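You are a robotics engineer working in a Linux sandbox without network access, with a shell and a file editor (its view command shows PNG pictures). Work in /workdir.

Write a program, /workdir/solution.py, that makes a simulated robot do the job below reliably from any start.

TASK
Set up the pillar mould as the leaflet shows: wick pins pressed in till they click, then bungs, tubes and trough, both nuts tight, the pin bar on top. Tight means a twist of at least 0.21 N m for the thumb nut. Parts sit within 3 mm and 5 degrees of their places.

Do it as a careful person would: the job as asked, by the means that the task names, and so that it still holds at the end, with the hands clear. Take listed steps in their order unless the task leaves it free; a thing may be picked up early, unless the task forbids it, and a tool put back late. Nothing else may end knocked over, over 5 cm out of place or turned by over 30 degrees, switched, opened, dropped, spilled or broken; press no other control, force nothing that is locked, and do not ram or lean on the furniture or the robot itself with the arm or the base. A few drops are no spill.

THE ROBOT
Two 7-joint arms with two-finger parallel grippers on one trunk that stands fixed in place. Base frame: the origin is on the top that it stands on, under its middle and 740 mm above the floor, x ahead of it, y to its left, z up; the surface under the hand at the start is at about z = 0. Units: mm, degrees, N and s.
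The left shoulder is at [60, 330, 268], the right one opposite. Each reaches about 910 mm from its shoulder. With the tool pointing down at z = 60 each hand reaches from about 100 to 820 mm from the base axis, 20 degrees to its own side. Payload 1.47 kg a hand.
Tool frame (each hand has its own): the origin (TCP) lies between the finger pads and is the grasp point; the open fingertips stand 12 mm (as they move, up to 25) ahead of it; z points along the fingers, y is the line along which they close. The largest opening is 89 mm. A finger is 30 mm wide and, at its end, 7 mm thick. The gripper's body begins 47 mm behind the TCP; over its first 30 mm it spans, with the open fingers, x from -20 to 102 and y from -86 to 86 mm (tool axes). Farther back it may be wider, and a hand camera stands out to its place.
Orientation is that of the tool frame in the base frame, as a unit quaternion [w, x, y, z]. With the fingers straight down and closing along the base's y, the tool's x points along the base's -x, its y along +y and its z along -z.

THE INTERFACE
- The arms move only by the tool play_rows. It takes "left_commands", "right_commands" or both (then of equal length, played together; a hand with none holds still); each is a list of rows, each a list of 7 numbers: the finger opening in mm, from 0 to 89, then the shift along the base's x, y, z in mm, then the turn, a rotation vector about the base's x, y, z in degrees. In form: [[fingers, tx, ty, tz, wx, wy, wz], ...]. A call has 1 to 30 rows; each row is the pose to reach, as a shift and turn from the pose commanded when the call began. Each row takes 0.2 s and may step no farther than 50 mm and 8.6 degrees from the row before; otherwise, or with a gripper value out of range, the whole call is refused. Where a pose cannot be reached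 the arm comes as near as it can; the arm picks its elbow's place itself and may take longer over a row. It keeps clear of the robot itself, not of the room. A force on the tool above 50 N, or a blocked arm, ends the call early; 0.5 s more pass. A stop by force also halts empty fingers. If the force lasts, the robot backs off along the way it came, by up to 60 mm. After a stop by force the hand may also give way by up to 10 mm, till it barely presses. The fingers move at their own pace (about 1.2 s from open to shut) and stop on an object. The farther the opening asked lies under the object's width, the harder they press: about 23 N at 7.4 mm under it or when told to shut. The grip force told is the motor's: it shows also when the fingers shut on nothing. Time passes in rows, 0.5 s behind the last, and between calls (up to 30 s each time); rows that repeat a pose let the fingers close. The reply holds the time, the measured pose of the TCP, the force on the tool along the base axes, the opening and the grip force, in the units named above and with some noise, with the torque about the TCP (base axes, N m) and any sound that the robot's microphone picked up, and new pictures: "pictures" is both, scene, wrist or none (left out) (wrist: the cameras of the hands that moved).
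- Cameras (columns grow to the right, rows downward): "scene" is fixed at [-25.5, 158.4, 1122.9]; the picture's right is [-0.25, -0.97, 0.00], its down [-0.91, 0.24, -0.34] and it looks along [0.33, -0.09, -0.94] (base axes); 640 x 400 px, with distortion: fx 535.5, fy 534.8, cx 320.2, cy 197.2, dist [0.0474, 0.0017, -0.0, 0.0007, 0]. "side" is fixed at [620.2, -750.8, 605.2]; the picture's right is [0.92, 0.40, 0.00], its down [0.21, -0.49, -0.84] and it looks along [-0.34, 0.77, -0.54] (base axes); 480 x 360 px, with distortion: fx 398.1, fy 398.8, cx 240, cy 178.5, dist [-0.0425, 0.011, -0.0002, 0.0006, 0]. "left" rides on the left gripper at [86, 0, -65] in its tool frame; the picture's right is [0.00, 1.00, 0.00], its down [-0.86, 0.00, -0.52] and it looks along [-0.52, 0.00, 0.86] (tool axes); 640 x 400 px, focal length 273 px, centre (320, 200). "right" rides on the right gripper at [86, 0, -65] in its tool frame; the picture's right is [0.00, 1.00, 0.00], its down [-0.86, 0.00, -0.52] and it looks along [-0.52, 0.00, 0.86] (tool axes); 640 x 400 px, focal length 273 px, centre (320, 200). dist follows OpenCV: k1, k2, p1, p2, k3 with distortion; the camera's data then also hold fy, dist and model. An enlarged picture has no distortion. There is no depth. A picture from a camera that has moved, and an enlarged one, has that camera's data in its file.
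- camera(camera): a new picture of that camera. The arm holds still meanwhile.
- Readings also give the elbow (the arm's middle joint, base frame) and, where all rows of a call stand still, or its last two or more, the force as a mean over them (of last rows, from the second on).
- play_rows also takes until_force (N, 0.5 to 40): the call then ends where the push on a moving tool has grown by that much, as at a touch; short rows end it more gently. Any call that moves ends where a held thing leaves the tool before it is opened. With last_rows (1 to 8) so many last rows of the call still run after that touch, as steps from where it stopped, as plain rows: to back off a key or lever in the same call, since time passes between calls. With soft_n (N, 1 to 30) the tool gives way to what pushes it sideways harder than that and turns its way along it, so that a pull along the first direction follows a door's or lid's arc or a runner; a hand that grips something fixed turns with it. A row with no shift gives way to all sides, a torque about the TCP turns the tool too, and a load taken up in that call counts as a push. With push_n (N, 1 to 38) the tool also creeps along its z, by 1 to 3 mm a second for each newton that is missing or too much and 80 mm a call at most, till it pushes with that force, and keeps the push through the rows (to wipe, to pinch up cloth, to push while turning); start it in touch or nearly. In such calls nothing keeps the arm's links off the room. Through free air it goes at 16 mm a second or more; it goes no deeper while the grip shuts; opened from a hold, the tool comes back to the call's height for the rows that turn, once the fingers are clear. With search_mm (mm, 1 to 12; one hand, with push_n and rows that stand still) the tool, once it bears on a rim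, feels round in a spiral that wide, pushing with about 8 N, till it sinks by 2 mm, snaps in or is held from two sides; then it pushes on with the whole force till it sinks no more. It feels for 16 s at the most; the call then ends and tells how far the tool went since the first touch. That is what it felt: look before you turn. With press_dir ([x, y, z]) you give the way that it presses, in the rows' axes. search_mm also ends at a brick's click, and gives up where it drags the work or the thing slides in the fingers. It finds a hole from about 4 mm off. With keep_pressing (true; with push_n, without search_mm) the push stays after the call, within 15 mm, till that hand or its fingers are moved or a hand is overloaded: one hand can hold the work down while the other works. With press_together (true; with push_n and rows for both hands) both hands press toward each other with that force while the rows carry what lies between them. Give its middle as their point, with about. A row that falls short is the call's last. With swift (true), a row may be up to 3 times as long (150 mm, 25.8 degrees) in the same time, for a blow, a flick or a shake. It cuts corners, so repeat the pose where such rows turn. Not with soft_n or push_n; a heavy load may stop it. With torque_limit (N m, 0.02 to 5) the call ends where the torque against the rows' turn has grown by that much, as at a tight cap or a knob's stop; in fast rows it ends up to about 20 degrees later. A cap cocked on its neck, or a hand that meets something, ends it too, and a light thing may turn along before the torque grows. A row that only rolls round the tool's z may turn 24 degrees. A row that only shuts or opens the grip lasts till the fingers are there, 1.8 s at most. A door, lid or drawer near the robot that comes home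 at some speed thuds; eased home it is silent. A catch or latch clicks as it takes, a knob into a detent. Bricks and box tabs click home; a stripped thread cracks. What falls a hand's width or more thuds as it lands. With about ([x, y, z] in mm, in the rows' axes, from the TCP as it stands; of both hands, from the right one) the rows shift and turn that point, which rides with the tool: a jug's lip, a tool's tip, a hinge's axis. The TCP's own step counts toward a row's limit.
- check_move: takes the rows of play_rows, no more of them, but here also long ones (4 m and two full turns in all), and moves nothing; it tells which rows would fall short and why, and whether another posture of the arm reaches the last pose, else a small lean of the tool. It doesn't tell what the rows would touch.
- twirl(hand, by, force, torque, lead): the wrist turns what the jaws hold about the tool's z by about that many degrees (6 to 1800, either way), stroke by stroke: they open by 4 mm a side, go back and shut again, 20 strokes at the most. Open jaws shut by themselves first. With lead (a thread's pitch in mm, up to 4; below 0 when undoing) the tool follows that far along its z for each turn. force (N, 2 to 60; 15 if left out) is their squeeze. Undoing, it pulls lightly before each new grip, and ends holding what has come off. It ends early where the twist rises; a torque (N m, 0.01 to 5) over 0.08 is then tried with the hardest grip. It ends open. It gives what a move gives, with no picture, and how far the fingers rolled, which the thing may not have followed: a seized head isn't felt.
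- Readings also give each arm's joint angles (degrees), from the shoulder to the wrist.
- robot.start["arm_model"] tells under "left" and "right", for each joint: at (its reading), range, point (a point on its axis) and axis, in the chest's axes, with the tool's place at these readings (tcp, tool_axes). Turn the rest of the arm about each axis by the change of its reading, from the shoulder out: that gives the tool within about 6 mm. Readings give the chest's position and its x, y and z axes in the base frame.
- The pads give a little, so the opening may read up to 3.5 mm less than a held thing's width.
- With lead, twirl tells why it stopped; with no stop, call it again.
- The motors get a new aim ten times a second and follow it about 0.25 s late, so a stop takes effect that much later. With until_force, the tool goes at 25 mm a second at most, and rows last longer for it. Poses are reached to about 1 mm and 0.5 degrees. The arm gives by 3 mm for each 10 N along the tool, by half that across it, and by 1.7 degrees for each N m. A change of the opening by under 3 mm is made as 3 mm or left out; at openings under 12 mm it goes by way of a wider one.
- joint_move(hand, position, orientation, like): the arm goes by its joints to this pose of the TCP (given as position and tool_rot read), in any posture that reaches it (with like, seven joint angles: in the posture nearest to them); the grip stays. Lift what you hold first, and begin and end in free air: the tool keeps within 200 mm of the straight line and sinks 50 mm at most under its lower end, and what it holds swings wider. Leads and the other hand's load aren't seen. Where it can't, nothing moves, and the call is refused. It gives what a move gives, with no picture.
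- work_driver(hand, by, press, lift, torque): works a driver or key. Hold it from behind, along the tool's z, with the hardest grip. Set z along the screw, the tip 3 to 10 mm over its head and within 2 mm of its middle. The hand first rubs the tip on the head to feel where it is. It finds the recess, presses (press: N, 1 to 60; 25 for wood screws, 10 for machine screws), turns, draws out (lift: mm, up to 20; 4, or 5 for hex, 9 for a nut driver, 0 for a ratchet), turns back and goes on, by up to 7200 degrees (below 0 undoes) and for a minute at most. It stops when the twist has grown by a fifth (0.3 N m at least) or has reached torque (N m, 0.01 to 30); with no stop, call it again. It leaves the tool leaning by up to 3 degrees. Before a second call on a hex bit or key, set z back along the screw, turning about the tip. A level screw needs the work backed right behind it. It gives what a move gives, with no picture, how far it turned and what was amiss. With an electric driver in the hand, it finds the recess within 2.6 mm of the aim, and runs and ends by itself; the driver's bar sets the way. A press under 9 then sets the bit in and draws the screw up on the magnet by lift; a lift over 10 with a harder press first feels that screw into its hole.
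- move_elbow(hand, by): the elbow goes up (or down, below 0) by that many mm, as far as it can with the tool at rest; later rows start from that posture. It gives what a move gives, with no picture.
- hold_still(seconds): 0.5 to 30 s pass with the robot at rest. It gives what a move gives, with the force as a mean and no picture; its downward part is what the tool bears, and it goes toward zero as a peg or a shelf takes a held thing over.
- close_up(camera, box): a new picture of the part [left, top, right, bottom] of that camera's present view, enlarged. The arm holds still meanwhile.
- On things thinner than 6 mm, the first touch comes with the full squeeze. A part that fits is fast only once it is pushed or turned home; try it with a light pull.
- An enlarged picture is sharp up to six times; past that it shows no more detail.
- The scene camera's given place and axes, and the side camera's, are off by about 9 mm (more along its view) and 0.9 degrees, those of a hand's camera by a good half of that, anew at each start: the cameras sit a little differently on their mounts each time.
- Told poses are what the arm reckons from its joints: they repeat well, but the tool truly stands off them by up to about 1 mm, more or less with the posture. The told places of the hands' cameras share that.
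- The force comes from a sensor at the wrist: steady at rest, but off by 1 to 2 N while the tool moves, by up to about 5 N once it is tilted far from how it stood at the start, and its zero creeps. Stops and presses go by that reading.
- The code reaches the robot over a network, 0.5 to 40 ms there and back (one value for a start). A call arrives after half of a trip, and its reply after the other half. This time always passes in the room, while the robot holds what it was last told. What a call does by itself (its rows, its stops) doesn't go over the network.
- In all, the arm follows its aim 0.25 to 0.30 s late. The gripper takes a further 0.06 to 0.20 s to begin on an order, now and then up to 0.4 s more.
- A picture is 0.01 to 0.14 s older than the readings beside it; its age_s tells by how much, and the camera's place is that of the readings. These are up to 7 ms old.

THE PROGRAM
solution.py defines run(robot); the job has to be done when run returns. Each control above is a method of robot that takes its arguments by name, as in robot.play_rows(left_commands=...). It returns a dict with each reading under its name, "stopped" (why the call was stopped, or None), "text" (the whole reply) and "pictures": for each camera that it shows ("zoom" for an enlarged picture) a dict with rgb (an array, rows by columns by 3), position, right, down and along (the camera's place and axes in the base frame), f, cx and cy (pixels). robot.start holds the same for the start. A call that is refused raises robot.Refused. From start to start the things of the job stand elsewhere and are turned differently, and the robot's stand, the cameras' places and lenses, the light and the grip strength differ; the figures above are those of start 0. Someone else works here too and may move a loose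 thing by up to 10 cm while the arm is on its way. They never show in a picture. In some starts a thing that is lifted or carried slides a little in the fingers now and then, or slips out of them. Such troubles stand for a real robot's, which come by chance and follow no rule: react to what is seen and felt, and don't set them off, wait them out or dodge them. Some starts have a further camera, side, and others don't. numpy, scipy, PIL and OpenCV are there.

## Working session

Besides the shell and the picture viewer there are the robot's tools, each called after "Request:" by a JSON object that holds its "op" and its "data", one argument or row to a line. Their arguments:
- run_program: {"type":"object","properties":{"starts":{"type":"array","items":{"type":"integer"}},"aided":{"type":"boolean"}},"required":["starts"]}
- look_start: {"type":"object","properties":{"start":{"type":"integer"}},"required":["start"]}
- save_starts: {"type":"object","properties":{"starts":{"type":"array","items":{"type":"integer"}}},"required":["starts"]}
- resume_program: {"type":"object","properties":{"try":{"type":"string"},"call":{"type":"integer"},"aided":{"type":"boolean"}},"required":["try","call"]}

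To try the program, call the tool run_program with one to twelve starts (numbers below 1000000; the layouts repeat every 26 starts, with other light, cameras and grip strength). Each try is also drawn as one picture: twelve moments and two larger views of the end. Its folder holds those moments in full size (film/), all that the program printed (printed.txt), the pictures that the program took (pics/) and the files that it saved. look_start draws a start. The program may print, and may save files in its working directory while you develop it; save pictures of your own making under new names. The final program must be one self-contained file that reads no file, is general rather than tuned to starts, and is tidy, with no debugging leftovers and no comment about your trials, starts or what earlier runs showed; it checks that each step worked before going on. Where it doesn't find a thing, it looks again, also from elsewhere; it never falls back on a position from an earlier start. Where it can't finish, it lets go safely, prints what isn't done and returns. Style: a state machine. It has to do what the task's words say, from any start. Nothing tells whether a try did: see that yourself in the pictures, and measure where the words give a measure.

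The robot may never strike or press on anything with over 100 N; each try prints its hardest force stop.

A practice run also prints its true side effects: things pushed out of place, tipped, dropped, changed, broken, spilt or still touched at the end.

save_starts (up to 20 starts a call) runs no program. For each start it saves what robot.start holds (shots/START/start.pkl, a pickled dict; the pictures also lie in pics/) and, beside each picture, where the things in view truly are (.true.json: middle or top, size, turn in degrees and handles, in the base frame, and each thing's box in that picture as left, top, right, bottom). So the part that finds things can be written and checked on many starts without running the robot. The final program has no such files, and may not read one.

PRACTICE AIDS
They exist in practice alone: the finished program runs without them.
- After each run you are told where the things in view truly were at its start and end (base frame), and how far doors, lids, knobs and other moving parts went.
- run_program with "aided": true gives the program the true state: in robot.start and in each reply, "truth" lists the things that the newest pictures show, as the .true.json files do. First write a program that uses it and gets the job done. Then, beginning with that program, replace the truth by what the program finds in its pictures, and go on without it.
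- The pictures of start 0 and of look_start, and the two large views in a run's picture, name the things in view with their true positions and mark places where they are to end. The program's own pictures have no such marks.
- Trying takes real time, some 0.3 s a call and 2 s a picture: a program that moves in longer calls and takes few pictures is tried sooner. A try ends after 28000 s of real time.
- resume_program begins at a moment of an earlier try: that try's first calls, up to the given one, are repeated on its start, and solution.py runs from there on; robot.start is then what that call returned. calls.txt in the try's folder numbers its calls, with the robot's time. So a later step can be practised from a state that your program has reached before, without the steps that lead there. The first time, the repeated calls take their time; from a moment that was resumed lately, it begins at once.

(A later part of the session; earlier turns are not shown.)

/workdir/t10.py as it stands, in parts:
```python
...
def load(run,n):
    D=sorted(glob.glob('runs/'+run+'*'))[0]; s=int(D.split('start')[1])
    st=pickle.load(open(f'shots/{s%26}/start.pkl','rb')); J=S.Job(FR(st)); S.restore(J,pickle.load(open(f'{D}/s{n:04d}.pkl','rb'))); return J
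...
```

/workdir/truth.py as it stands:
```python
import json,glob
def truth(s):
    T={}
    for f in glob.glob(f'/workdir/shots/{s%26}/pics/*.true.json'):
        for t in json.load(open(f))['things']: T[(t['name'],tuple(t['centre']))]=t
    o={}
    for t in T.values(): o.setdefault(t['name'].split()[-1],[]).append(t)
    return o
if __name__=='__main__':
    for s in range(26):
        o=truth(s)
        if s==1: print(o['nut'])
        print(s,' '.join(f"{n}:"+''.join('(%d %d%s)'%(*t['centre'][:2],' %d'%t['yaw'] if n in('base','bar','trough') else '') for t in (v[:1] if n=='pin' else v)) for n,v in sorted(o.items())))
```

```bash
cd /workdir && cat src/f_job.py
```

```text
# ---------------------------------------------------------------- the job

NUDGES = sorted(((x, y, 0.0) for x in np.arange(-4.5, 4.6, 1.5) for y in (-1.5, 0.0, 1.5)), key=lambda one: np.hypot(one[0], 1.4 * one[1]))
LONG_NUDGES = sorted(((x, y, yaw) for x in (0.0, -1.5, 1.5) for y in (0.0, -1.5, 1.5) for yaw in (0.0, -0.6, 0.6)),
                     key=lambda one: np.linalg.norm(np.multiply(one, [1, 1, 2.4])))
PRESSES = ((7, 0, 0), (12, 0, 0), (15, 0, 0), (16, 0, -2), (16, 0, 2), (18, 0, 4), (18, 0, -4), (20, 0, -6), (20, 0, 0), (20, 0, 6),
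           (22, 2, 0), (22, -2, 0))
FEEDS = {PIN: (19.5, 10, 3), BUNG: (134, 103, 2), TUBE: (19, 12, 6), TROUGH: (109, 101, 4), NUT: (126, 112, 3), BAR: (125, 118, 2.5)}


class Job:
    """The state machine: each state is a method that returns the next one."""

    def __init__(self, robot):
        self.robot, self.sounds = robot, []
        self.left, self.right = self.hands = Hand(robot, "left", self.sounds), Hand(robot, "right", self.sounds)
        self.room = Room(self.hands)
        self.planner = Planner(self.room, [])
        self.hand = self.kind = self.slot = self.plan = self.hold = self.target = None
        self.parked, self.sprung, self.tries = set(), set(), {}

    def run(self):
        state = self.survey
        while state:
            try:
                state = state()
            except Slipped:
                state = self.recover
            except Stuck as reason:
                print("Stopped:", reason)
                state = None
        self.withdraw()

    def count(self, step, most):
        """Counts the tries at a step, and gives up after too many."""
        self.tries[step] = self.tries.get(step, 0) + 1
        if self.tries[step] > most:
            raise Stuck(f"{step} did not work")

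    def last_click(self):
        """What was last heard of a pin: "snap" as it goes home, "pop" as it springs out, or None."""
        return next((sound for sound in reversed(self.sounds) if sound in ("snap", "pop")), None)

    # ------------------------------------------------------------ getting about

    def travel(self, hand, place, tool):
        """Takes the hand to a pose at carrying height or over it, with the other arm out of the way."""
        other = self.right if hand is self.left else self.left
        if other not in self.parked:
            self.park(other)
        self.parked.discard(hand)
        return self.go(hand, place, tool)

    def go(self, hand, place, tool):
        """Rises, draws out to where the arm can swing, swings, and goes in to the pose; False where it falls short."""
        self.leg(hand, hand.move, at(hand.aim, max(hand.aim[2], CARRY_HEIGHT)), hand.aim_tool)
        if apart(hand.aim, place) > 60 or np.linalg.norm(turn_of(tool @ hand.aim_tool.T)) > 20:
            here, there = self.room.staging(hand, hand.aim, hand.aim_tool), self.room.staging(hand, place, tool)
            if there is None:
                return False
            if here is not None:
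                self.leg(hand, hand.move, here, hand.aim_tool)
            ways = np.linspace(hand.joints, hand.posture(there, tool), 10)[1:-1]
            if not (all(self.room.arm_is_clear(hand, way) for way in ways) and self.leg(hand, hand.swing, there, tool)):
                angle = -20 * hand.side
                self.leg(hand, hand.swing, at(hand.shoulder + 330 * heading(angle), CARRY_HEIGHT + 20), attitude(angle + 180))
                if not self.leg(hand, hand.swing, there, tool):
                    return False
        return self.leg(hand, hand.move, place, tool)

    def leg(self, hand, move, place, tool):
        arrived = hand.is_at(place, tool) or move(place, tool)
        if not arrived and hand.stopped:
            raise Stuck("the arm met something on its way")
        return arrived

    def park(self, hand):
        self.go(hand, *self.room.outlook(hand, 70, lean=0))
        self.parked.add(hand)

    def withdraw(self):
        for hand in self.hands:
            try:
                if hand.loaded:
                    hand.loaded = False
                    hand.feel(at(hand.aim, 25), force=3)
                    hand.grip(self.kind.opening)
                if hand not in self.parked:
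                    self.park(hand)
            except Stuck as reason:
                print("Stopped:", reason)
        missing = [f"{kind.name} at {slot:+.0f}" for kind in ORDER for slot in kind.slots if (kind, slot) not in self.room.fitted]
        print("Not done: " + ", ".join(missing) if missing else "The mould is set up.")

    # ------------------------------------------------------------ looking

    def look_round(self, hand, angles):
        views = []
        for outward in angles:
            self.go(hand, *self.room.outlook(hand, outward, 330 if outward < -60 else 380))
            views.append(hand.look())
            if hand is self.left and not self.room.base:
                self.room.edge = max(self.room.edge, table_edge(views) - 12)
        hand.wood = np.median([view.wood[:2] for view in views], axis=0)
        for view in views:
            view.wood[:2] = hand.wood
        return views

    def view_round(self, place, span):
        """Enlarged pictures of a place from three sides."""
        hand, poses = self.planner.vantages(place)
        return [hand.look(place, span) for pose in poses if self.travel(hand, *pose)]

    def calibrate(self, hand, earlier):
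        """Fits the camera's mount and the base's pose to the sockets, seen from five sides."""
        base, views = self.room.base, []
        middle = base.point(min(SOCKETS[1:-1], key=lambda along: apart(base.point(along), hand.shoulder)))
        for way, z, lean in ((180, 280, 0), (80, 175, 0), (180, 175, -25), (280, 175, 0), (240, 132, 0)):
            tool = attitude(hand.azimuth(middle) + way, lean)
            if not views:
                self.travel(hand, at(middle, z), tool)
            hand.move(at(middle, max(z, 175)), tool)
            if z >= 175 or hand.feel(at(middle, z)):
                views.append(hand.look(at(middle, BASE.marks.z), 0.46 * (z + 70)))
        hand.move(at(middle, CARRY_HEIGHT))
        for slack in (22, 3):
            sightings = [(view, [(along, view.project(centre)) for along, centre in find_marks(view, base, BASE.marks, slack)])
                         for view in views]
            if sum(bool(pixels) for _, pixels in sightings) < 3:
                raise Stuck("the base's sockets cannot be made out")
            hand.mount, base, misfit = adjust(sightings, base, hand.mount)
        if misfit > 1.0:
            raise Stuck("the views of the base's sockets disagree")
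        self.room.base = Thing(base.centre, base.yaw, BASE)
        for view in earlier:
            view.set_mount(hand.mount)

    def take_stock(self, views):
        """Notes where the loose things are that these views show."""
        room = self.room
        centre, half = np.array([300.0, room.edge - 625, 0.0]), (380, 640)
        if not room.leaflet:
            behind = Pose(room.base.centre + [170, 0, 0], 90.0)
            room.leaflet = next((pose for pose in search(LEAFLET, views, behind.centre, (65, 110)) if abs(pose.yaw - 90) < 15), behind)
        room.loose = [thing for thing in room.loose if thing.kind is PIN]
        for kind in (TROUGH, BAR, BLOCK, TUBE, BUNG, NUT):
            wanted = 1 if kind is BLOCK else sum((kind, slot) not in room.fitted for slot in kind.slots)
            for pose in self.unclaimed(search(kind, views, centre, half), kind)[:wanted]:
                if kind is BLOCK and room.block:
                    self.shift(room.block, pose)
                elif kind is BLOCK:
                    room.block = Thing(pose.centre, pose.yaw, BLOCK)
                    room.loose += [Thing(pose.point(along, PIN_FOOT), pose.yaw, PIN) for along in BLOCK.marks.places]
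                else:
                    room.loose.append(Thing(pose.centre, pose.yaw, kind))

    def unclaimed(self, poses, kind, known_as=None):
        """Those of the poses that no other known thing accounts for."""
        others = [other for other in self.room.standing() if other is not known_as and (kind is not BLOCK or other.kind not in (PIN, BLOCK))]
        return [pose for pose in poses if all(other.outline_distance(pose.centre) > 6 for other in others)]

    def shift(self, thing, pose):
        """Takes a new pose for a thing; the block's pins go with it."""
        yaw = thing.yaw + wrap(pose.yaw - thing.yaw, 180)
        if thing is self.room.block:
            for pin in (other for other in self.room.loose if other.kind is PIN):
                along = (pin.centre - thing.centre) @ heading(thing.yaw)
                pin.centre, pin.yaw = Pose(pose.centre, yaw).point(along, PIN_FOOT), yaw
        thing.centre, thing.yaw = pose.centre, yaw

    def sight(self, thing):
        """Looks for the thing round its known place, and notes where it is; False where it doesn't show."""
        view = self.hand.look(thing.point(z=thing.kind.height), 125 + thing.kind.length / 3)
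        poses = self.unclaimed(search(thing.kind, [view], thing.centre, 115, 0.4), thing.kind, thing)
        for pose in poses:
            if apart(pose.centre, thing.centre) < 9 and abs(wrap(pose.yaw - thing.yaw, 180)) < 6:
                return True
        if poses:
            self.shift(thing, poses[0])
        return bool(poses)

    def gauge(self, pose, marks, near, slack):
        """The pose as its marks round the place near give it, or None."""
        span = 1.6 * marks.radius + slack + (8 if len(marks.places) == 1 else 50)
        return measure(self.hand.look(at(near, pose.centre[2] + marks.z), span), pose, marks, slack)

    def mould_marks(self):
        """The marks that show on the mould before the present part is on."""
        free = tuple(slot for slot in SOCKETS if (self.kind, slot) not in self.room.fitted or self.kind is PIN)
        if self.kind in (PIN, BUNG, TUBE):
            return replace(FLANGES if self.kind is TUBE else BASE.marks, places=free)
        if self.kind is TROUGH:
            return Marks(SOCKETS, TUBE.seat + TUBE.height, TUBE.marks.radius, dark)
        return replace(TROUGH.marks, z=TROUGH.seat + TROUGH.marks.z, shade=dark)

    def check_base(self):
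        """Measures where the base stands now."""
        base = self.room.base
        for _ in range(2):
            pose = self.gauge(base, self.mould_marks(), base.point(np.clip(self.slot, -100, 100)), 6)
            if pose:
                base.centre, base.yaw = pose.centre, pose.yaw
                return True
            for pose in search(BASE, [self.hand.look()], base.centre, 115, 0.3)[:1]:
                self.shift(base, pose)
        return False

    # ------------------------------------------------------------ states

    def survey(self):
        seen = {self.right: self.look_round(self.right, (-15, 28, 70))}
        self.parked.add(self.right)
        seen[self.left] = self.look_round(self.left, (-15, 28, 70, -42, -75))
        poses = search(BASE, sum(seen.values(), []), np.array([330.0, 0.0, 0.0]), (300, 600))
        if not poses:
            raise Stuck("the mould's base is not to be seen")
        self.room.base = Thing(poses[0].centre, poses[0].yaw, BASE)
        self.calibrate(self.left, seen[self.left])
        self.room.edge = table_edge(seen[self.left])
        self.park(self.left)
        self.parked.discard(self.right)
        seen[self.right] += self.look_round(self.right, (-42, -75))
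        self.calibrate(self.right, seen[self.right])
        self.take_stock(sum(seen.values(), []))
        return self.choose

    def look_again(self):
        views = []
        for hand in self.hands:
            self.travel(hand, *self.room.outlook(hand, 70))
            views += self.look_round(hand, (70, 28, -15, -42, -75))
        self.take_stock(views)
        return self.choose

    def choose(self):
        room = self.room
        if self.sprung:
            return self.reseat
        todo = [(kind, slot) for kind in ORDER for slot in sorted(kind.slots, reverse=kind is TUBE)
                if (kind, slot) not in room.fitted]
        if not todo:
            return None
        self.kind, self.slot = todo[0]
        self.count(f"fitting the {self.kind.name} at {self.slot:+.0f}", 16)
        self.plan = self.planner.make_room(self.kind) or self.planner.plan(self.kind, self.slot)
        if not self.plan:
            self.count(f"finding a {self.kind.name} within reach for {self.slot:+.0f}", 3)
            return self.look_again
        self.hand, self.kind = self.plan.hand, self.plan.thing.kind
        return self.approach

    def approach(self):
        plan, hand = self.plan, self.hand
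        tool = attitude(plan.yaw, plan.lean)
        if not self.travel(hand, grasp_path(plan.thing, tool)[0], tool):
            return self.refuse()
        hand.grip(plan.thing.kind.opening)
        shown = self.room.block if self.kind is PIN else plan.thing
        before = shown.centre
        if not self.sight(shown):
            return self.look_again
        if shown.centre is not before:
            return self.choose
        return self.grasp

    def refuse(self):
        """Drops a plan that the arm cannot follow."""
        self.planner.refused.append((self.hand, self.plan.lean, self.plan.thing.centre, self.plan.yaw))
        return self.choose

    def grasp(self):
        plan, hand, kind, thing = self.plan, self.hand, self.kind, self.plan.thing
        tool = attitude(plan.yaw, plan.lean)
        high, over, grip = grasp_path(thing, tool)
        if not hand.reaches([high, over, grip], tool):
            return self.refuse()
        shown = self.room.block if kind is PIN else thing
        if hand.feel(over, tool):
            pose = self.gauge(shown, shown.kind.marks, thing.centre, 11 if shown.kind.long else 8)
            if pose:
                self.shift(shown, pose)
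                if kind.long:
                    tool = attitude(plan.yaw + wrap(thing.yaw - plan.yaw, 180), plan.lean)
                high, over, grip = grasp_path(thing, tool)
                if hand.feel(over, tool) and hand.feel(grip, tool, 3, 3):
                    hand.grip(max(kind.gap - 14, 0))
                    if abs(hand.gap - kind.gap) < 2.8:
                        return self.lift
                    hand.grip(kind.opening)
        hindered = "out of reach" in hand.text or "was blocked" in hand.text
        hand.move(at(hand.aim, max(hand.aim[2], over[2])))
        hand.move(high)
        return self.refuse() if hindered else self.choose

    def lift(self):
        hand, thing = self.hand, self.plan.thing
        pose = Pose(thing.centre - hand.tool[:, 1] * ((thing.centre - hand.place) @ hand.tool[:, 1]), thing.yaw)
        pose = self.kind.marks and self.gauge(pose, self.kind.marks, pose.centre, 3) or pose
        self.hold = Pose(hand.tool.T @ (pose.centre - hand.place), pose.yaw - yaw_of(hand.tool))
        self.room.loose.remove(thing)
        hand.loaded = True
        high, over, _ = grasp_path(thing, hand.aim_tool)
        hand.move(over, step=10)
        hand.move(high)
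        return self.set_down if self.plan.spot else self.carry

    def held(self):
        """Where the thing in the hand is."""
        return Pose(self.hand.place + self.hand.tool @ self.hold.centre, yaw_of(self.hand.tool) + self.hold.yaw)

    def has_slid(self):
        """Whether the held thing's marks show that it has moved in the fingers."""
        pose = self.held()
        if self.kind is PIN:
            self.hand.look(pose.centre, 30)  # DEBUG
            return False
        seen = self.gauge(pose, self.kind.marks, pose.centre, 6)
        return not seen or apart(seen.centre, pose.centre) > 1.3 or abs(wrap(seen.yaw - pose.yaw)) > 0.6

    def set_down(self):
        """Stands the held thing on the table: on the spot that was planned, or else where it came from."""
        plan, hand = self.plan, self.hand
        for spot, yaw in ((plan.spot, plan.end_yaw), (plan.thing, plan.yaw))[not plan.spot:]:
            tool = attitude(yaw, plan.lean)
            high, over, grip = grasp_path(spot, tool)
            if self.travel(hand, high, tool) and hand.reaches([over, grip], tool):
                if hand.feel(over + 20 * UP):
                    hand.feel(at(over, (spot.centre - tool @ self.hold.centre)[2] - 4), force=3, step=2)
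                if hand.touched and self.held().centre[2] < spot.centre[2] + 26:
                    self.room.loose.append(Thing(at(self.held().centre, 0), self.held().yaw, self.kind))
                    hand.grip(self.kind.opening)
                    hand.move(at(hand.aim, hand.aim[2] + over[2] - grip[2]))
                    hand.move(high)
                    return self.choose
                hand.move(high)
            self.planner.refused.append((hand, plan.lean, spot.centre, yaw))
        raise Stuck(f"the {self.kind.name} cannot be set down")

    def over_slot(self, foot):
        """The pose of the tool that holds the part over its place with its foot at this height."""
        yaw = self.plan.end_yaw
        if self.kind.long:
            yaw += wrap(self.target.yaw - self.hold.yaw - yaw, 180)
        tool = attitude(yaw, self.plan.lean)
        return at(self.target.centre, foot) - tool @ self.hold.centre, tool

    def carry(self):
        """Takes the part over its place, and measures that place afresh."""
        hand, kind, base = self.hand, self.kind, self.room.base
        self.target = self.room.seated(kind, self.slot, 0.0)
        place, tool = self.over_slot(kind.above)
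        aside = (20 + 2 * kind.width) * heading(wrap(base.yaw + 90, 180)) * kind.long
        if not self.travel(hand, at(place + aside, CARRY_HEIGHT), tool):
            raise Stuck("the mould is out of reach")
        if not kind.long:
            hand.feel(at(place, max(place[2], 190)), tool)
        if self.has_slid():
            return self.set_down
        if not self.check_base():
            raise Stuck("the mould is not to be made out")
        self.target = self.room.seated(kind, self.slot, 0.0)
        return self.feed

    def feed(self):
        """Lowers the part into its place, feeling round for it where it meets an edge."""
        hand, kind = self.hand, self.kind
        through, bottom, force = FEEDS[kind]
        self.sounds.clear()
        if kind.long:
            place, level = self.over_slot(kind.above)
            hand.move(at(place, hand.aim[2]), level)
        for number, (along, across, yaw) in enumerate(LONG_NUDGES if kind.long else NUDGES):
            place, level = self.over_slot(kind.above)
            top, tool = Pose(place, yaw_of(level)).point(along, 0, across), turn([0, 0, yaw]) @ level
            hand.move(at(top, hand.aim[2]), tool)
            if hand.feel(top, tool):
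                hand.move(top, tool)
                if kind is not TUBE or hand.feel(top - (kind.above - bottom - 26) * UP, tool, force):
                    hand.feel(top - (kind.above - bottom) * UP, tool, force, 2 if kind is not BUNG else 3)
                if self.held().centre[2] < through:
                    return {PIN: self.press, NUT: self.tighten}.get(kind, self.let_go)
            early = hand.aim[2] > top[2] - 2
            hand.move(at(hand.aim, max(top[2], hand.aim[2] + 14 * early)), step=15)
            if kind is PIN and (early or number % 6 == 1):
                self.sound_out_pin()
            elif kind is not PIN and self.has_slid():
                break
        if kind is PIN:
            raise Stuck("the pin does not go in")
        hand.move(at(hand.aim, CARRY_HEIGHT))
        return self.set_down

    def sound_out_pin(self):
        """Finds how far the held pin stands out of the fingers by touching the base with it."""
        hand = self.hand
        start = hand.aim
        beside = start + 20 * heading(self.room.base.yaw + 90)
        hand.feel(beside + 8 * UP)
        if not hand.feel(beside - (self.held().centre[2] + 4) * UP, force=3, step=2.5):
            self.hold.centre = self.hold.centre + hand.tool.T @ UP * (BASE.height - self.held().centre[2])
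        hand.move(at(beside, self.over_slot(PIN.above)[0][2]))

    def press(self):
        """Presses the pin home till it clicks, rocking it about its foot where it stands askew."""
        hand, foot = self.hand, at(self.target.centre, PIN.seat)
        tool = self.over_slot(PIN.seat)[1]
        hand.loaded = False
        for force, *angles in PRESSES:
            rock = turn(np.array(angles) @ heading(yaw_of(tool) + np.array([0, 90])))
            hand.push(foot - rock @ tool @ self.hold.centre, rock @ tool, force)
            if self.last_click() == "snap":
                break
        else:
            self.sounds.append("pop")
        return self.let_go

    def tighten(self):
        hand = self.hand
        hand.grip(NUT.opening - 4)
        hand.move(at(hand.aim, 159))
        for _ in range(12):
            hand.twirl(by=720, force=15, torque=0.3, lead=1.5)
            if "rose to the torque" in hand.text:
                return self.let_go
            hand.move(at(hand.aim, max(hand.aim[2], 153.5)))
        raise Stuck("the nut does not tighten")

    def let_go(self):
        hand, kind = self.hand, self.kind
        if hand.opening < kind.gap + 8:
            hand.grip(kind.opening)
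        self.room.fitted.add((kind, self.slot))
        hand.move(at(hand.aim, max(hand.aim[2] + 20, 190)), step=20)
        if self.last_click() == "pop" or self.sounds.count("pop") > self.sounds.count("snap"):
            self.sprung |= {self.slot} if self.slot in SOCKETS and not kind.long else set(SOCKETS)
        seat = self.room.seated(kind, self.slot)
        if kind is BUNG:
            self.gauge(Pose(at(seat.centre, 0)), replace(FLANGES, places=MIDDLE), seat.centre, 8)
        elif kind.marks:
            self.gauge(seat, kind.marks, seat.centre, 8)
        hand.move(at(hand.aim, CARRY_HEIGHT))
        return self.choose

    def reseat(self):
        """Takes hold of a pin that may have sprung out, tries it with a light pull, and presses it home if it gives."""
        self.kind, self.slot = PIN, self.sprung.pop()
        self.count(f"pressing the pin at {self.slot:+.0f} home", 6)
        pin = self.target = self.room.seated(PIN, self.slot)
        plan = self.plan = self.planner.on_mould(pin)
        hand, tool = plan.hand, attitude(plan.yaw)
        self.hand = hand
        tops = [kind.seat + kind.height + 4 for kind, slot in self.room.fitted if kind.long or kind is TUBE]
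        grip = at(pin.centre, max(PIN.seat + PIN.tip, *tops, 0) + finger_reach(PIN.gap))
        self.travel(hand, at(grip, CARRY_HEIGHT), tool)
        hand.grip(PIN.opening)
        hand.feel(at(grip, 185))
        hand.feel(grip, force=3, step=3)
        self.sounds.clear()
        hand.grip(0)
        self.hold = Pose(hand.tool.T @ (pin.centre - hand.place))
        if hand.gap < PIN.gap / 2:
            raise Stuck("the pin is gone")
        if hand.feel(hand.aim + 3 * UP, force=2.5, step=0.5) or self.last_click() == "pop":
            return self.press
        hand.move(grip)
        return self.let_go

    def recover(self):
        raise Stuck(f"the {self.kind.name} slipped out")


def run(robot):
    Job(robot).run()
```

```bash
cd /workdir && for f in ed.py build.sh mkexp.sh mkfull.sh brief.sh show.sh vv.py dv.py t10.py dbg2.py t20.py; do echo "=== $f"; cat $f; done; nproc; free -g; df -h /workdir | tail -1
```

```text
=== ed.py
def sub(f,a,b,n=1):
    s=open(f).read(); assert a in s,(f,a); open(f,'w').write(s.replace(a,b) if n==0 else s.replace(a,b,n))
def cut(f,a,b,new):
    s=open(f).read(); i=s.index(a); j=s.index(b,i) if b else len(s); open(f,'w').write(s[:i]+new+s[j:])
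A,B,C,D,E,J=['/workdir/src/'+x for x in ('a_geometry.py','b_view.py','c_find.py','d_arm.py','e_room.py','f_job.py')]
=== build.sh
#!/bin/bash
# build.sh [snapshot.pkl]  -> solution.py with the debugging harness;  build.sh final -> clean
cd /workdir; cat src/[a-z]_*.py > solution.py
[ "$1" = final ] && exit
cat dbg2.py >> solution.py
python3 -c "import sys; print('RESUME =', repr(open(sys.argv[1],'rb').read()) if len(sys.argv)>1 else None)" $1 >> solution.py
=== mkexp.sh
#!/bin/bash
# mkexp.sh snapshot.pkl < body : an experiment on top of the program; body defines exp(job)
./build.sh $1; cat until.txt >> solution.py; tee last_exp.txt >> solution.py; cat >> solution.py <<'F'
def run(robot):
    job=Job(Spy(robot)); restore(job,_p.loads(RESUME)); exp(job)
F
=== mkfull.sh
#!/bin/bash
# mkfull.sh < body : an experiment from the start; body defines exp(job)
./build.sh; cat until.txt >> solution.py; tee last_exp.txt >> solution.py; cat >> solution.py <<'F'
def run(robot):
    job=Job(Spy(robot)); exp(job); log('END real %.0f'%(_t.time()-job.robot.t0))
F
=== brief.sh
#!/bin/bash
# brief.sh run : one line per plan
for D in "$@"; do echo "== $D"; python3 - $D <<'F'
import sys,re,glob
D=glob.glob('runs/'+sys.argv[1])[0]; out=[]; cur=''; n=0
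for l in open(D+'/spy.txt'):
    m=re.match(r'(\d+) (\w+)',l)
    if m:
        n=m.group(1); z=re.search(r't[\d.]+ \[[^,]*, [^,]*, ([^\]]*)\]',l)
        if 'TOUCH' in l: cur+=f' T{z.group(1)}'
        if 'left the tool' in l: pass
        if 'push_=' in l: cur+=' p' if not cur.endswith('p') else 'p'
        if 'twirl' in l: cur+=f' w{float(z.group(1)):.0f}'+('!' if 'rose to' in l else '')
        h=re.search(r'heard: ([^\']*)',l)
        if h: cur+=' '+h.group(1).upper()+'@'+n
        for k,t in (('REFUSED','REFUSED'),('out of reach','SHORT'),('fall short','chk-short'),('passed its limit','OVERLOAD'),('was blocked','BLOCKED'),('left the','LEFT')):
            if k in l: cur+=f' {t}@{n}'
    elif '# PLAN' in l:
        out.append(cur); p=l.split(); cur=f"{n}: {p[2]} {float(p[3]):.0f} {p[4][0]} ({float(p[5][1:]):.0f} {float(p[6]):.0f})"+(f" lean{float(p[10]):.0f}" if float(p[10]) else '')+(' RELAY' if p[17]!='None' else '')
    elif '# marks' in l and 'NONE' in l: cur+=f' nomark@{l.split()[2]}'
    elif '# search' in l and 'NONE' in l: cur+=f' no-{l.split()[2]}@{l.split()[3]}'
    elif '# slid' in l and 'None' not in l:
        v=[float(x) for x in re.findall(r'-?\d+\.\d*(?:e-?\d+)?',l)]
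        if max(map(abs,v[:2]))>0.6 or abs(v[-1])>0.3: cur+=' slid(%.1f,%.1f,%.1f)@%s'%(v[0],v[1],v[-1],n)
    elif '# >' in l and re.search(r'(approach|grasp|check\w*|carry|lift) -> (choose|look_again|recover|\w*lost\w*)',l): cur+=' ['+l.split('> ',1)[1].strip().replace(' ','')+']'
    elif '# NOTE' in l: cur+=' {'+l.split('NOTE')[1].strip()+'}'
    elif '# END' in l: cur+=' '+l.strip()[2:]
out.append(cur); print('\n'.join(o for o in out if o))
F
done
=== show.sh
#!/bin/bash
# show.sh from to [width]; env D=run dir
D=${D:-$(ls -d runs/* | tail -1)}
sed -E "s/.head pan, tilt: \[[^]]*\].,? ?//; s/ \[\]$//" $D/spy.txt | sed 's/T\[[^]]*\]//; s/J\[[^]]*\]//; s/play_r //; s/stopped in row//; s/([a-z]* hand)//; s/until=/u/; s/, / /g' | awk -v a=${1:-0} -v b=${2:-99999} '$1!="#"{n=$1} n>=a && n<=b' | grep -v -E '^[0-9]+ (close_|camera|check_) [lr]$' | cut -c1-${3:-150}
=== vv.py
# vv.py run n n n ... -> m.png : views with the marks expected (green) and found (magenta)
from dv import *
import os
D=sorted(glob.glob('runs/'+sys.argv[1]+'*'))[0]; ims=[]
args=sys.argv[2:]; sc=1; cols=2
for a in list(args):
    if a.startswith('s='): sc=float(a[2:]); args.remove(a)
    if a.startswith('c='): cols=int(a[2:]); args.remove(a)
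for a in args:
    d=D
    if ':' in a: d=sorted(glob.glob('runs/'+a.split(':')[0]+'*'))[0]; a=a.split(':')[1]
    n=int(a); v=ld(f'{d}/v{n:04d}.pkl'); im=np.ascontiguousarray(255*(v.rgb/255)**0.8,'u1')
    if os.path.exists(f'{d}/m{n:04d}.pkl'):
        c,y,(pl,z,r,sh),sl=pickle.load(open(f'{d}/m{n:04d}.pkl','rb')); P=Pose(c,y); M=Marks(pl,z,r,globals()[sh])
        for al in pl:
            for p in v.project(P.point(al,z)+r*heading(np.arange(0,360,45.))): cv2.circle(im,tuple(int(x) for x in np.clip(p,-99,999)),1,(0,255,0),-1)
        for al,cc in find_marks(v,P,M,sl):
            for p in v.project(cc+r*heading(np.arange(22,360,45.))): cv2.circle(im,tuple(int(x) for x in p),1,(255,0,255),-1)
    cv2.putText(im,a,(5,20),0,0.7,(255,255,0),2); ims.append(im)
tile(ims,'m.png',cols,sc)
=== dv.py
import pickle,glob,sys,time
for f in sorted(glob.glob('/workdir/src/[a-z]_*.py')): exec(compile(open(f).read(),f,'exec'))
from truth import truth
np.set_printoptions(precision=2,suppress=True,linewidth=170)
def ld(f,mount=None):
    v=View.__new__(View); v.__dict__=pickle.load(open(f,'rb'))
    if isinstance(v.rgb,bytes): v.rgb=cv2.imdecode(np.frombuffer(v.rgb,'u1'),1)[...,::-1]
    v.rgb=np.ascontiguousarray(v.rgb,'f4')
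    if not hasattr(v,'wood'): v.wood=wood_tint(v.rgb)
    if not hasattr(v,'gap'): v.gap=89
    if mount is not None: v.set_mount(mount)
    return v
def tile(ims,out,cols,scale=1):
    h=max(i.shape[0] for i in ims); w=max(i.shape[1] for i in ims); rows=(len(ims)+cols-1)//cols
    M=np.zeros((rows*h,cols*w,3),'u1')
    for k,i in enumerate(ims):
        if i.ndim==2: i=np.dstack([i]*3)
        M[k//cols*h:k//cols*h+i.shape[0],k%cols*w:k%cols*w+i.shape[1]]=np.clip(i,0,255)
    cv2.imwrite(out,cv2.resize(M[...,::-1],None,fx=scale,fy=scale,interpolation=cv2.INTER_AREA if scale<1 else cv2.INTER_CUBIC))
=== t10.py
from dv import *
import solution as S
class FR:
    def __init__(s,st): s.start=st
def load(run,n):
    D=sorted(glob.glob('runs/'+run+'*'))[0]; s=int(D.split('start')[1])
    st=pickle.load(open(f'shots/{s%26}/start.pkl','rb')); J=S.Job(FR(st)); S.restore(J,pickle.load(open(f'{D}/s{n:04d}.pkl','rb'))); return J
if __name__=='__main__':
    J=load('030_start3',556); R=J.room; P=J.planner
    print(R.edge,R.base,R.leaflet,[(t.kind.name,t.centre,t.yaw) for t in R.loose])
    th=[t for t in R.loose if t.kind is S.TROUGH][0]; here=R.obstacles(th,th); tg=R.seated(S.TROUGH,0)
    for h in J.hands:
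        for yaw in (th.yaw,th.yaw+180):
            tool=attitude(yaw); hi,ov,g=S.grasp_path(th,tool)
            print(h.name,yaw,S.hand_clearance(here,g,tool,66),R.admits(h,g,tool),R.admits(h,hi,tool),h.posture(g,tool),R.staging(h,hi,tool))
        for yaw in (tg.yaw,tg.yaw+180):
            tool=attitude(yaw); hi,ov,g=S.grasp_path(tg,tool)
            print('  fit',h.name,yaw,R.admits(h,g,tool),R.admits(h,hi,tool),h.posture(g,tool),R.staging(h,hi,tool))
=== dbg2.py


# ======== debugging harness (not part of the final program)
import pickle as _p, time as _t, traceback as _tb
def log(*a):
    with open('spy.txt','a') as f, np.printoptions(precision=1,suppress=True,linewidth=200): print('   #',*a,file=f)
class Spy:
    def __init__(s,r): s._r=r; s.start=r.start; s.Refused=r.Refused; s.n=0; s.t0=_t.time()
    def __getattr__(s,name):
        f=getattr(s._r,name)
        def g(**k):
            s.n+=1
            try: r=f(**k)
            except Exception as e:
                open('spy.txt','a').write(f'{s.n} {name} REFUSED {e}\n'); raise
            h='left' if 'left_commands' in k or 'left' in (k.get('hand'),k.get('camera')) else 'right'
            extra=[l[:260].replace('the force on the tool changed by as much as was asked; the commanded pose now lies on the row\'s line, as far along as the tool got','TOUCH') for l in r['text'].split('\n') if not l.startswith(('left_','right_','chest','clock','left joints','right joints','head pan','hardest press','stops so far','taken','every row')) and 'of its own' not in l]
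            opts=''.join(f' {a[:5]}={b}' for a,b in k.items() if not a.endswith('commands') and a not in('hand','camera','box','position','orientation','like'))
            s_=f"{s.n} {name[:6]} {h[0]}{opts}"
            if h+'_position' in r and name not in('camera','close_up','check_move'): s_+=f" t{r['clock']} {r[h+'_position']} F{r[h+'_force']} T{r[h+'_wrist_torque']} g{r[h+'_finger_gap']} J{[round(x) for x in r[h+'_joint angles']]}"
            if r.get('truth') and name in('camera','close_up'): _p.dump(r['truth'],open(f't{s.n:04d}.pkl','wb'))
            open('spy.txt','a').write(s_+(f' {extra}' if extra else '')+'\n')
            return r
        return g
_look=Hand.look
def _look2(self,*a,**k):
    v=_look(self,*a,**k); d=dict(v.__dict__); d['rgb']=cv2.imencode('.jpg',v.rgb[...,::-1].astype('u1'),[1,96,cv2.IMWRITE_JPEG_SAMPLING_FACTOR,0x111111])[1].tobytes()
    v.n=self.robot.n; _p.dump(d,open(f'v{v.n:04d}.pkl','wb')); return v
Hand.look=_look2
def _fmt(p): return None if p is None else f'({p.centre[0]:.1f} {p.centre[1]:.1f} {p.centre[2]:.0f} {p.yaw:.1f})'
_fm=find_marks
def find_marks(view,pose,marks,slack):
    f=_fm(view,pose,marks,slack)
    _p.dump((pose.centre,pose.yaw,(marks.places,marks.z,marks.radius,marks.shade.__name__),slack),open(f'm{view.n:04d}.pkl','wb'))
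    log('marks',view.n,f'r{marks.radius}',' '.join('%d:%.1f,%.1f'%(a,*(c-pose.point(a))[:2]) for a,c in f) or 'NONE'); return f
_se=search
def search(kind,views,*a):
    t=_t.time(); f=_se(kind,views,*a); log('search',kind.name,views[0].n,' '.join(_fmt(p) for p in f[:7]) or 'NONE'); return f
def _trace(name):
    f=getattr(Job,name)
    def g(self,*a,**k):
        r=f(self,*a,**k); P=self.plan
        if name=='choose' and r and P: log('PLAN',P.thing.kind.name,self.slot,P.hand.name,_fmt(P.thing),'lean',P.lean,'yaw %.0f %.0f room %.1f'%(P.yaw,P.end_yaw,P.room),'spot',_fmt(P.spot),'real %.0f'%(_t.time()-self.robot.t0))
        if name=='lift': log('hold',self.hold.centre,'%.2f'%self.hold.yaw)
        if name=='has_slid' and r: log('NOTE slid')
        if name=='reseat': log('NOTE reseat',self.slot,r.__name__)
        if name=='sound_out_pin': log('NOTE out %.1f'%np.linalg.norm(self.hold.centre))
        if name=='calibrate': log('mount',a[0].mount,_fmt(self.room.base),self.room.edge)
        if name in STATES:
            log('>',name,'->',getattr(r,'__name__',r))
            _p.dump(self.snapshot(getattr(r,'__name__',None)),open(f's{self.robot.n:04d}.pkl','wb'))
        return r
    g.__name__=name; setattr(Job,name,g)
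STATES=[n for n in 'survey choose approach grasp lift set_down slide carry feed press tighten let_go check inspect look_again recover reseat'.split() if hasattr(Job,n)]
for _n in STATES+['has_slid','press_tip','sound_out_pin','calibrate']:
    if hasattr(Job,_n): _trace(_n)
def _snap(self,state):
    R=self.room; T=lambda t: None if t is None else (t.centre,t.yaw,t.kind.name if hasattr(t,'kind') else None)
    return dict(state=state,base=T(R.base),block=T(R.block),leaflet=T(R.leaflet),edge=R.edge,loose=[T(t) for t in R.loose],fitted=[(k.name,s) for k,s in R.fitted],
                hands=[(h.mount,h.wood,h.opening,h in self.parked) for h in self.hands])
Job.snapshot=_snap
def restore(job,d):
    K={k.name:k for k in (BASE,BLOCK,LEAFLET)+ORDER}; R=job.room
    T=lambda t: None if t is None else Thing(t[0],t[1],K.get(t[2],LEAFLET))
    R.base,R.block,R.leaflet,R.edge=T(d['base']),T(d['block']),T(d['leaflet']),d['edge']; R.loose=[T(t) for t in d['loose']]; R.fitted={(K[k],s) for k,s in d['fitted']}
    for h,(m,w,o,p) in zip(job.hands,d['hands']):
        h.mount,h.wood,h.opening=m,w,o
        if p: job.parked.add(h)
def run(robot):
    job=Job(Spy(robot))
    if RESUME:
        restore(job,_p.loads(RESUME)); job.survey=lambda: job.choose
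    job.run(); log('END real %.0f'%(_t.time()-job.robot.t0))

_follow=Hand.follow
def _follow2(self,reply,place,tool,straight=True):
    way=place-self.aim; r=_follow(self,reply,place,tool,straight)
    if r: open('miss.txt','a').write(' '.join('%.2f'%x for x in (self.robot.n,self.side,straight,*way,*(self.place-place),*place))+'\n')
    return r
Hand.follow=_follow2
=== t20.py
from t10 import *
J=load('038_start37',438); R=J.room; t=time.time()
for p in ([330,50,0],[8,244,0],[500,480,0],[700,-258,0],[200,-330,0],[130,0,0],[300,640,0],[-76,108,0]):
    h,ps=J.planner.vantages(np.array(p,float)); print(p,h and h.name,[(x[:2].round(),round(yaw_of(T))) for x,T in ps],'%.1f'%(time.time()-t))
p=J.planner.plan(S.BUNG,100.0); print(p.hand.name,p.lean,p.yaw,p.room); tool=attitude(p.yaw,p.lean); hi=S.grasp_path(p.thing,tool)[0]; print(hi,R.staging(p.hand,hi,tool))
2
               total        used        free      shared  buff/cache   available
Mem:               3           0           3           0           0           3
Swap:              0           0           0
/dev/vda        252G  3.9G   78G   5% /
```

```bash
cd /workdir && ./build.sh && cat > t22.py <<'F'
from dv import *
for s in (53,54,59,64,66):
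    d=pickle.load(open(f'runs/039_start{s}/drop.pkl','rb'))
    print('==',s,d[0], 'edge',d[3]['edge'])
    for what,place,views in d[2]:
        if isinstance(what,dict): print('  ',{k:v for k,v in what.items() if k not in('box',)},views)
        else: print('  ',what,place,views)
    if s==53: print(d[1][:3])
F
python3 t22.py | cut -c1-230
```

```text
== 53 [252, 253, 256, 259, 262, 266, 269, 272, 275, 279] edge 524.0
   pin [290.6  14.2   0. ] [78, 81, 84]
   pin [300.4 -15.5   0. ] [106, 109, 112]
   nut [ 403.7 -173.5    0. ] [142, 145, 148]
   nut [ 364.2 -132.1    0. ] [206, 209, 212]
   {'name': 'mould tube', 'centre': [406.0, -311.0, 16.0], 'size': [32.0, 32.0, 90.0], 'yaw': 124.0, 'tilt': 90, 'foot_top_z': [-6.0, 38.0]} [283, 286, 289]
   {'name': 'bung', 'centre': [463.0, -290.0, 14.0], 'size': [34.0, 34.0, 20.0], 'yaw': 169.0, 'tilt': 107, 'foot_top_z': [-9.0, 37.0]} [292, 295, 298]
   {'name': 'mould tube', 'centre': [284.0, -369.0, 16.0], 'size': [32.0, 32.0, 90.0], 'yaw': 170.0, 'tilt': 90, 'foot_top_z': [-6.0, 38.0]} [302, 306, 310]
   {'name': 'bung', 'centre': [367.0, 147.0, 14.0], 'size': [34.0, 34.0, 20.0], 'yaw': 87.0, 'tilt': 107, 'foot_top_z': [-9.0, 37.0]} [316, 319, 322]
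   {'name': 'wick pin', 'centre': [304.0, -55.0, 17.0], 'size': [4.0, 4.0, 135.0], 'yaw': 9.0, 'tilt': 93, 'foot_top_z': [11.0, 23.0]} [327, 330, 333]
   nutc [ 410.5 -201.     0. ] [336, 339, 342]
   nutc [ 368.5 -160.5    0. ] [345, 348, 351]
[{'name': 'mould base', 'centre': [337.0, -126.0, 63.0], 'size': [360.0, 90.0, 126.0], 'yaw': -88.0, 'tilt': 0, 'foot_top_z': [0.0, 126.0]}, {'name': 'bung', 'centre': [342.0, 146.0, 10.0], 'size': [34.0, 34.0, 20.0], 'yaw': 65.0,
== 54 [259, 262, 265, 268, 272, 277, 280, 283, 286, 290] edge 822.0
   pin [332.3 341.    0. ] [86, 89, 92]
   pin [343.1 254.5   0. ] [110, 113, 116]
   pin [302.9 415.9   0. ] [134, 137, 140]
   nut [177.7 -35.9   0. ] [163, 166, 170]
   nut [ 398.4 -143.3    0. ] [227, 230, 233]
   {'name': 'mould tube', 'centre': [492.0, -160.0, 16.0], 'size': [32.0, 32.0, 90.0], 'yaw': 11.0, 'tilt': 90, 'foot_top_z': [-6.0, 39.0]} [294, 297, 300]
   {'name': 'mould tube', 'centre': [192.0, 124.0, 16.0], 'size': [32.0, 32.0, 90.0], 'yaw': 12.0, 'tilt': 90, 'foot_top_z': [-5.0, 37.0]} [305, 308, 312]
   {'name': 'bung', 'centre': [370.0, 560.0, 14.0], 'size': [34.0, 34.0, 20.0], 'yaw': 92.0, 'tilt': 107, 'foot_top_z': [-9.0, 37.0]} [316, 319, 322]
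   {'name': 'wick pin', 'centre': [294.0, 360.0, 2.0], 'size': [4.0, 4.0, 135.0], 'yaw': 2.0, 'tilt': 90, 'foot_top_z': [-1.0, 4.0]} [325, 328, 331]
   {'name': 'wick pin', 'centre': [351.0, 206.0, 14.0], 'size': [4.0, 4.0, 135.0], 'yaw': 11.0, 'tilt': 90, 'foot_top_z': [11.0, 16.0]} [334, 337, 340]
   {'name': 'wick pin', 'centre': [343.0, 308.0, 14.0], 'size': [4.0, 4.0, 135.0], 'yaw': 16.0, 'tilt': 90, 'foot_top_z': [11.0, 17.0]} [343, 346, 349]
   nutc [ 403. -122.    0.] [354, 357, 360]
   nutc [ 38.5 -48.5   0. ] [364, 368, 371]
== 59 [274, 275, 278, 281, 284, 288, 291, 294, 297, 301] edge 524.0
   pin [313.4  46.4   0. ] [80, 83, 86]
   pin [323.3   3.5   0. ] [107, 110, 113]
   pin [331.5 163.8   0. ] [133, 136, 139]
   nut [321.4   8.3   0. ] [165, 168, 171]
   nut [ 359.6 -319.8    0. ] [225, 228, 231]
   {'name': 'mould tube', 'centre': [267.0, -453.0, 16.0], 'size': [32.0, 32.0, 90.0], 'yaw': -58.0, 'tilt': 90, 'foot_top_z': [0.0, 33.0]} [305, 308, 311]
   {'name': 'bung', 'centre': [338.0, 531.0, 12.0], 'size': [34.0, 34.0, 20.0], 'yaw': -41.0, 'tilt': 81, 'foot_top_z': [-9.0, 33.0]} [317, 321, 324]
   {'name': 'mould tube', 'centre': [399.0, -119.0, 20.0], 'size': [32.0, 32.0, 90.0], 'yaw': -11.0, 'tilt': 95, 'foot_top_z': [-3.0, 43.0]} [329, 332, 335]
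   {'name': 'bung', 'centre': [397.0, 150.0, 10.0], 'size': [34.0, 34.0, 20.0], 'yaw': 136.0, 'tilt': 180, 'foot_top_z': [0.0, 20.0]} [340, 343, 346]
   {'name': 'mould tube', 'centre': [402.0, -360.0, 16.0], 'size': [32.0, 32.0, 90.0], 'yaw': 26.0, 'tilt': 90, 'foot_top_z': [-3.0, 35.0]} [351, 354, 357]
   {'name': 'wick pin', 'centre': [302.0, 116.0, 2.0], 'size': [4.0, 4.0, 135.0], 'yaw': 161.0, 'tilt': 90, 'foot_top_z': [-1.0, 4.0]} [362, 365, 368]
   {'name': 'wick pin', 'centre': [280.0, -30.0, 2.0], 'size': [4.0, 4.0, 135.0], 'yaw': -1.0, 'tilt': 90, 'foot_top_z': [-1.0, 5.0]} [373, 376, 379]
   {'name': 'wick pin', 'centre': [310.0, 9.0, 14.0], 'size': [4.0, 4.0, 135.0], 'yaw': -175.0, 'tilt': 90, 'foot_top_z': [11.0, 16.0]} [384, 387, 390]
   nutc [337.  -94.5   0. ] [395, 398, 401]
   nutc [ 416.5 -169.5    0. ] [404, 407, 410]
== 64 [242, 244, 247, 250, 254, 259, 262, 265, 268, 272] edge 624.0
   pin [338.6 308.    0. ] [84, 87, 90]
   pin [338.  231.2   0. ] [109, 112, 115]
   pin [328.3 133.8   0. ] [135, 138, 141]
   {'name': 'mould tube', 'centre': [277.0, -87.0, 30.0], 'size': [32.0, 32.0, 90.0], 'yaw': -59.0, 'tilt': 87, 'foot_top_z': [5.0, 55.0]} [276, 279, 282]
   {'name': 'mould tube', 'centre': [361.0, -180.0, 28.0], 'size': [32.0, 32.0, 90.0], 'yaw': -144.0, 'tilt': 91, 'foot_top_z': [4.0, 51.0]} [285, 288, 291]
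   {'name': 'wick pin', 'centre': [352.0, 257.0, 4.0], 'size': [4.0, 4.0, 135.0], 'yaw': 116.0, 'tilt': 92, 'foot_top_z': [-1.0, 9.0]} [296, 299, 302]
   {'name': 'wick pin', 'centre': [350.0, 181.0, 13.0], 'size': [4.0, 4.0, 135.0], 'yaw': 34.0, 'tilt': 81, 'foot_top_z': [-1.0, 26.0]} [305, 308, 311]
   {'name': 'wick pin', 'centre': [313.0, 243.0, 2.0], 'size': [4.0, 4.0, 135.0], 'yaw': 167.0, 'tilt': 90, 'foot_top_z': [-1.0, 4.0]} [314, 317, 320]
   nutc [ 289. -296.    0.] [325, 328, 331]
   nutc [ 424.  -297.5    0. ] [334, 337, 340]
== 66 [272, 275, 278, 281, 285, 290, 293, 296, 299, 303] edge 724.0
   pin [331.1 134.4   0. ] [85, 88, 91]
   pin [338. 324.   0.] [109, 112, 115]
   pin [350.9 473.7   0. ] [132, 135, 138]
   nut [ 334.4 -150.1    0. ] [161, 164, 167]
   nut [ 319.7 -189.     0. ] [227, 230, 233]
   {'name': 'mould tube', 'centre': [302.0, -159.0, 16.0], 'size': [32.0, 32.0, 90.0], 'yaw': 77.0, 'tilt': 90, 'foot_top_z': [-1.0, 33.0]} [307, 310, 313]
   {'name': 'bung', 'centre': [517.0, 733.0, 12.0], 'size': [34.0, 34.0, 20.0], 'yaw': 66.0, 'tilt': 158, 'foot_top_z': [-6.0, 30.0]} [318, 321, 324]
   {'name': 'bung', 'centre': [390.0, 107.0, 14.0], 'size': [34.0, 34.0, 20.0], 'yaw': 64.0, 'tilt': 107, 'foot_top_z': [-9.0, 37.0]} [327, 330, 333]
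   {'name': 'mould tube', 'centre': [457.0, -309.0, 16.0], 'size': [32.0, 32.0, 90.0], 'yaw': -107.0, 'tilt': 90, 'foot_top_z': [-5.0, 38.0]} [338, 341, 344]
   {'name': 'wick pin', 'centre': [299.0, 462.0, 2.0], 'size': [4.0, 4.0, 135.0], 'yaw': 157.0, 'tilt': 90, 'foot_top_z': [0.0, 4.0]} [349, 352, 355]
   {'name': 'wick pin', 'centre': [310.0, 266.0, 11.0], 'size': [4.0, 4.0, 135.0], 'yaw': 136.0, 'tilt': 82, 'foot_top_z': [-1.0, 23.0]} [358, 361, 364]
   {'name': 'wick pin', 'centre': [315.0, 105.0, 19.0], 'size': [4.0, 4.0, 135.0], 'yaw': -7.0, 'tilt': 95, 'foot_top_z': [12.0, 26.0]} [367, 370, 373]
   nutc [ 319. -196.    0.] [378, 381, 384]
   nutc [ 446.5 -268.     0. ] [387, 390, 393]
```

```bash
cd /workdir && python3 vv.py 039_start53 283 286 289 292 295 298 327 330 333 039_start59:317 039_start59:321 039_start59:324 039_start59:340 039_start59:343 039_start59:346 s=0.75 c=3
```

```text
(no output)
```

View /workdir/m.png

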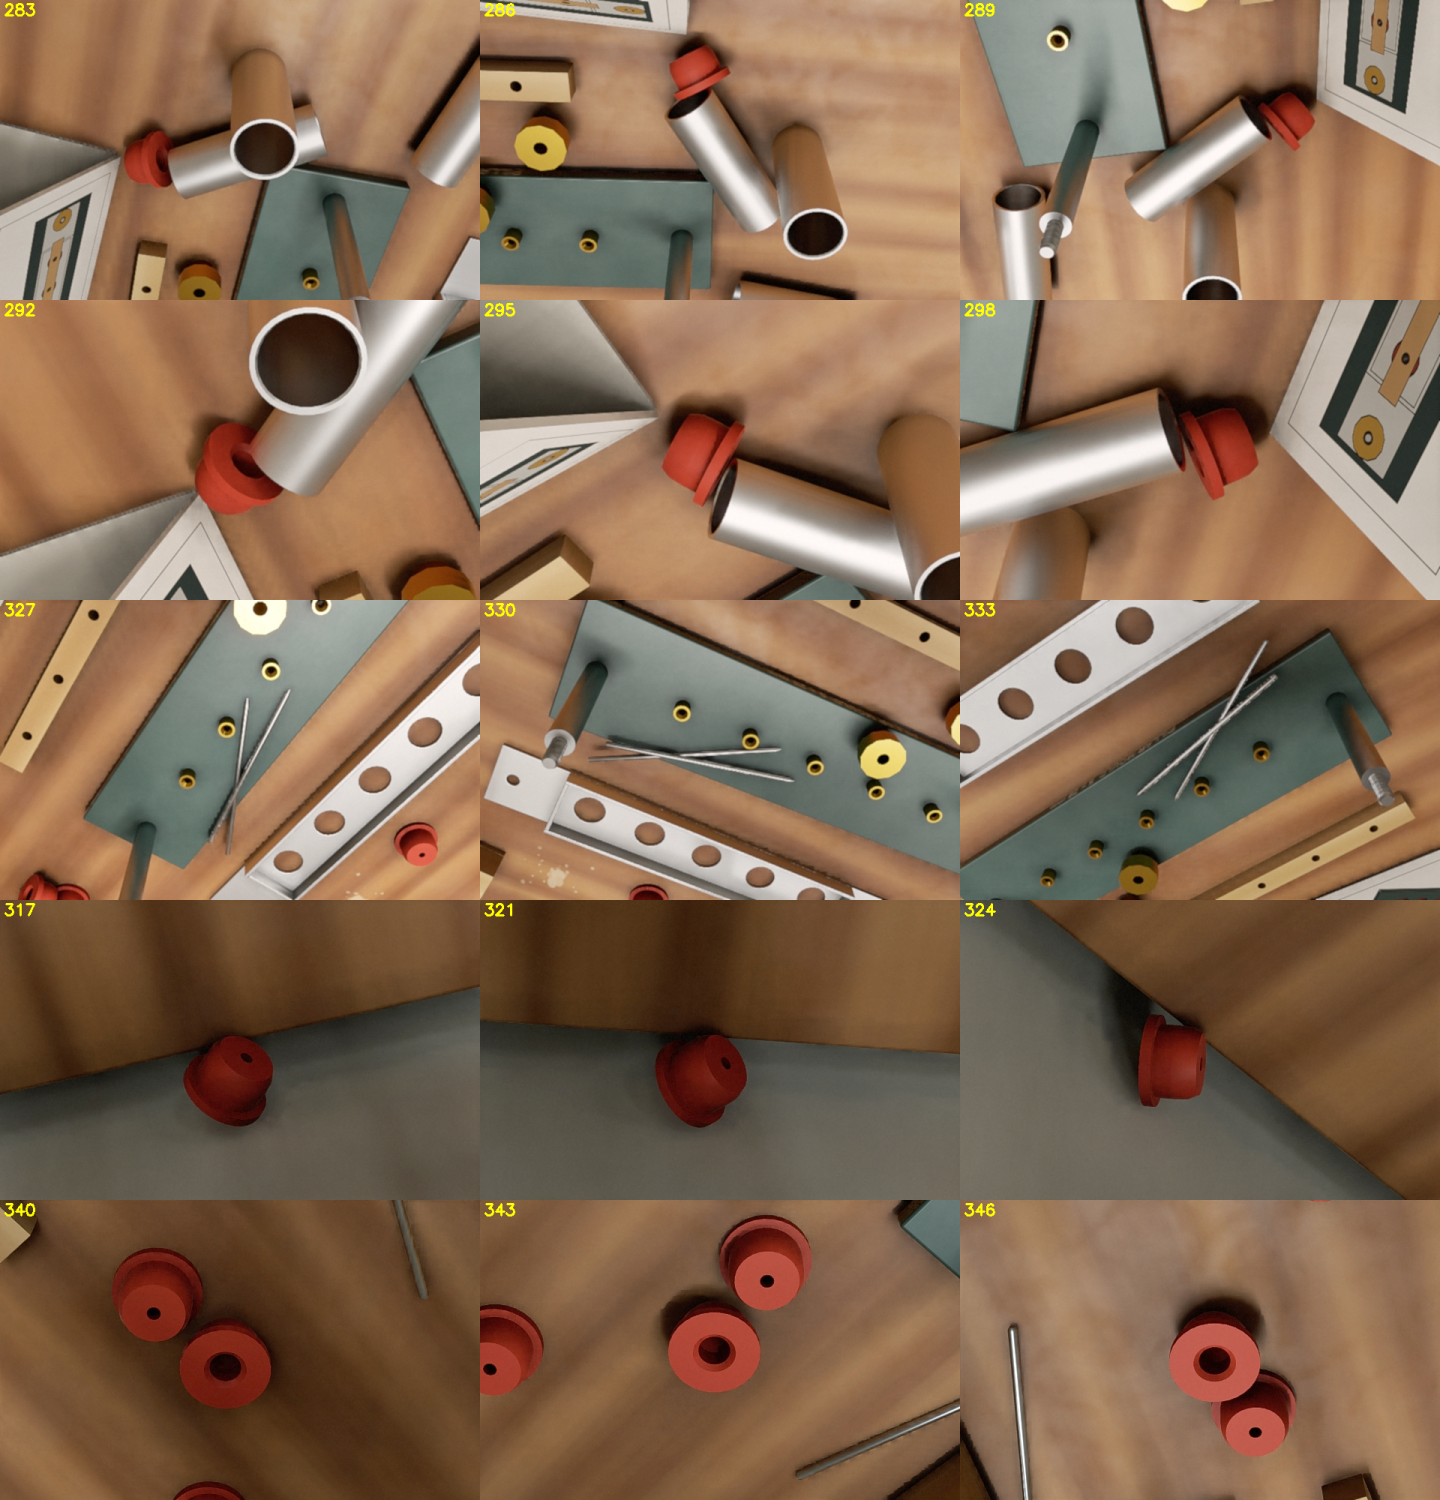

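```bash
cd /workdir && python3 vv.py 039_start53 336 339 342 039_start54:354 039_start54:357 039_start54:360 039_start59:395 039_start59:398 039_start59:401 039_start66:378 039_start66:381 039_start66:384 039_start66:387 039_start66:390 039_start66:393  s=0.75 c=3
```

```text
(no output)
```

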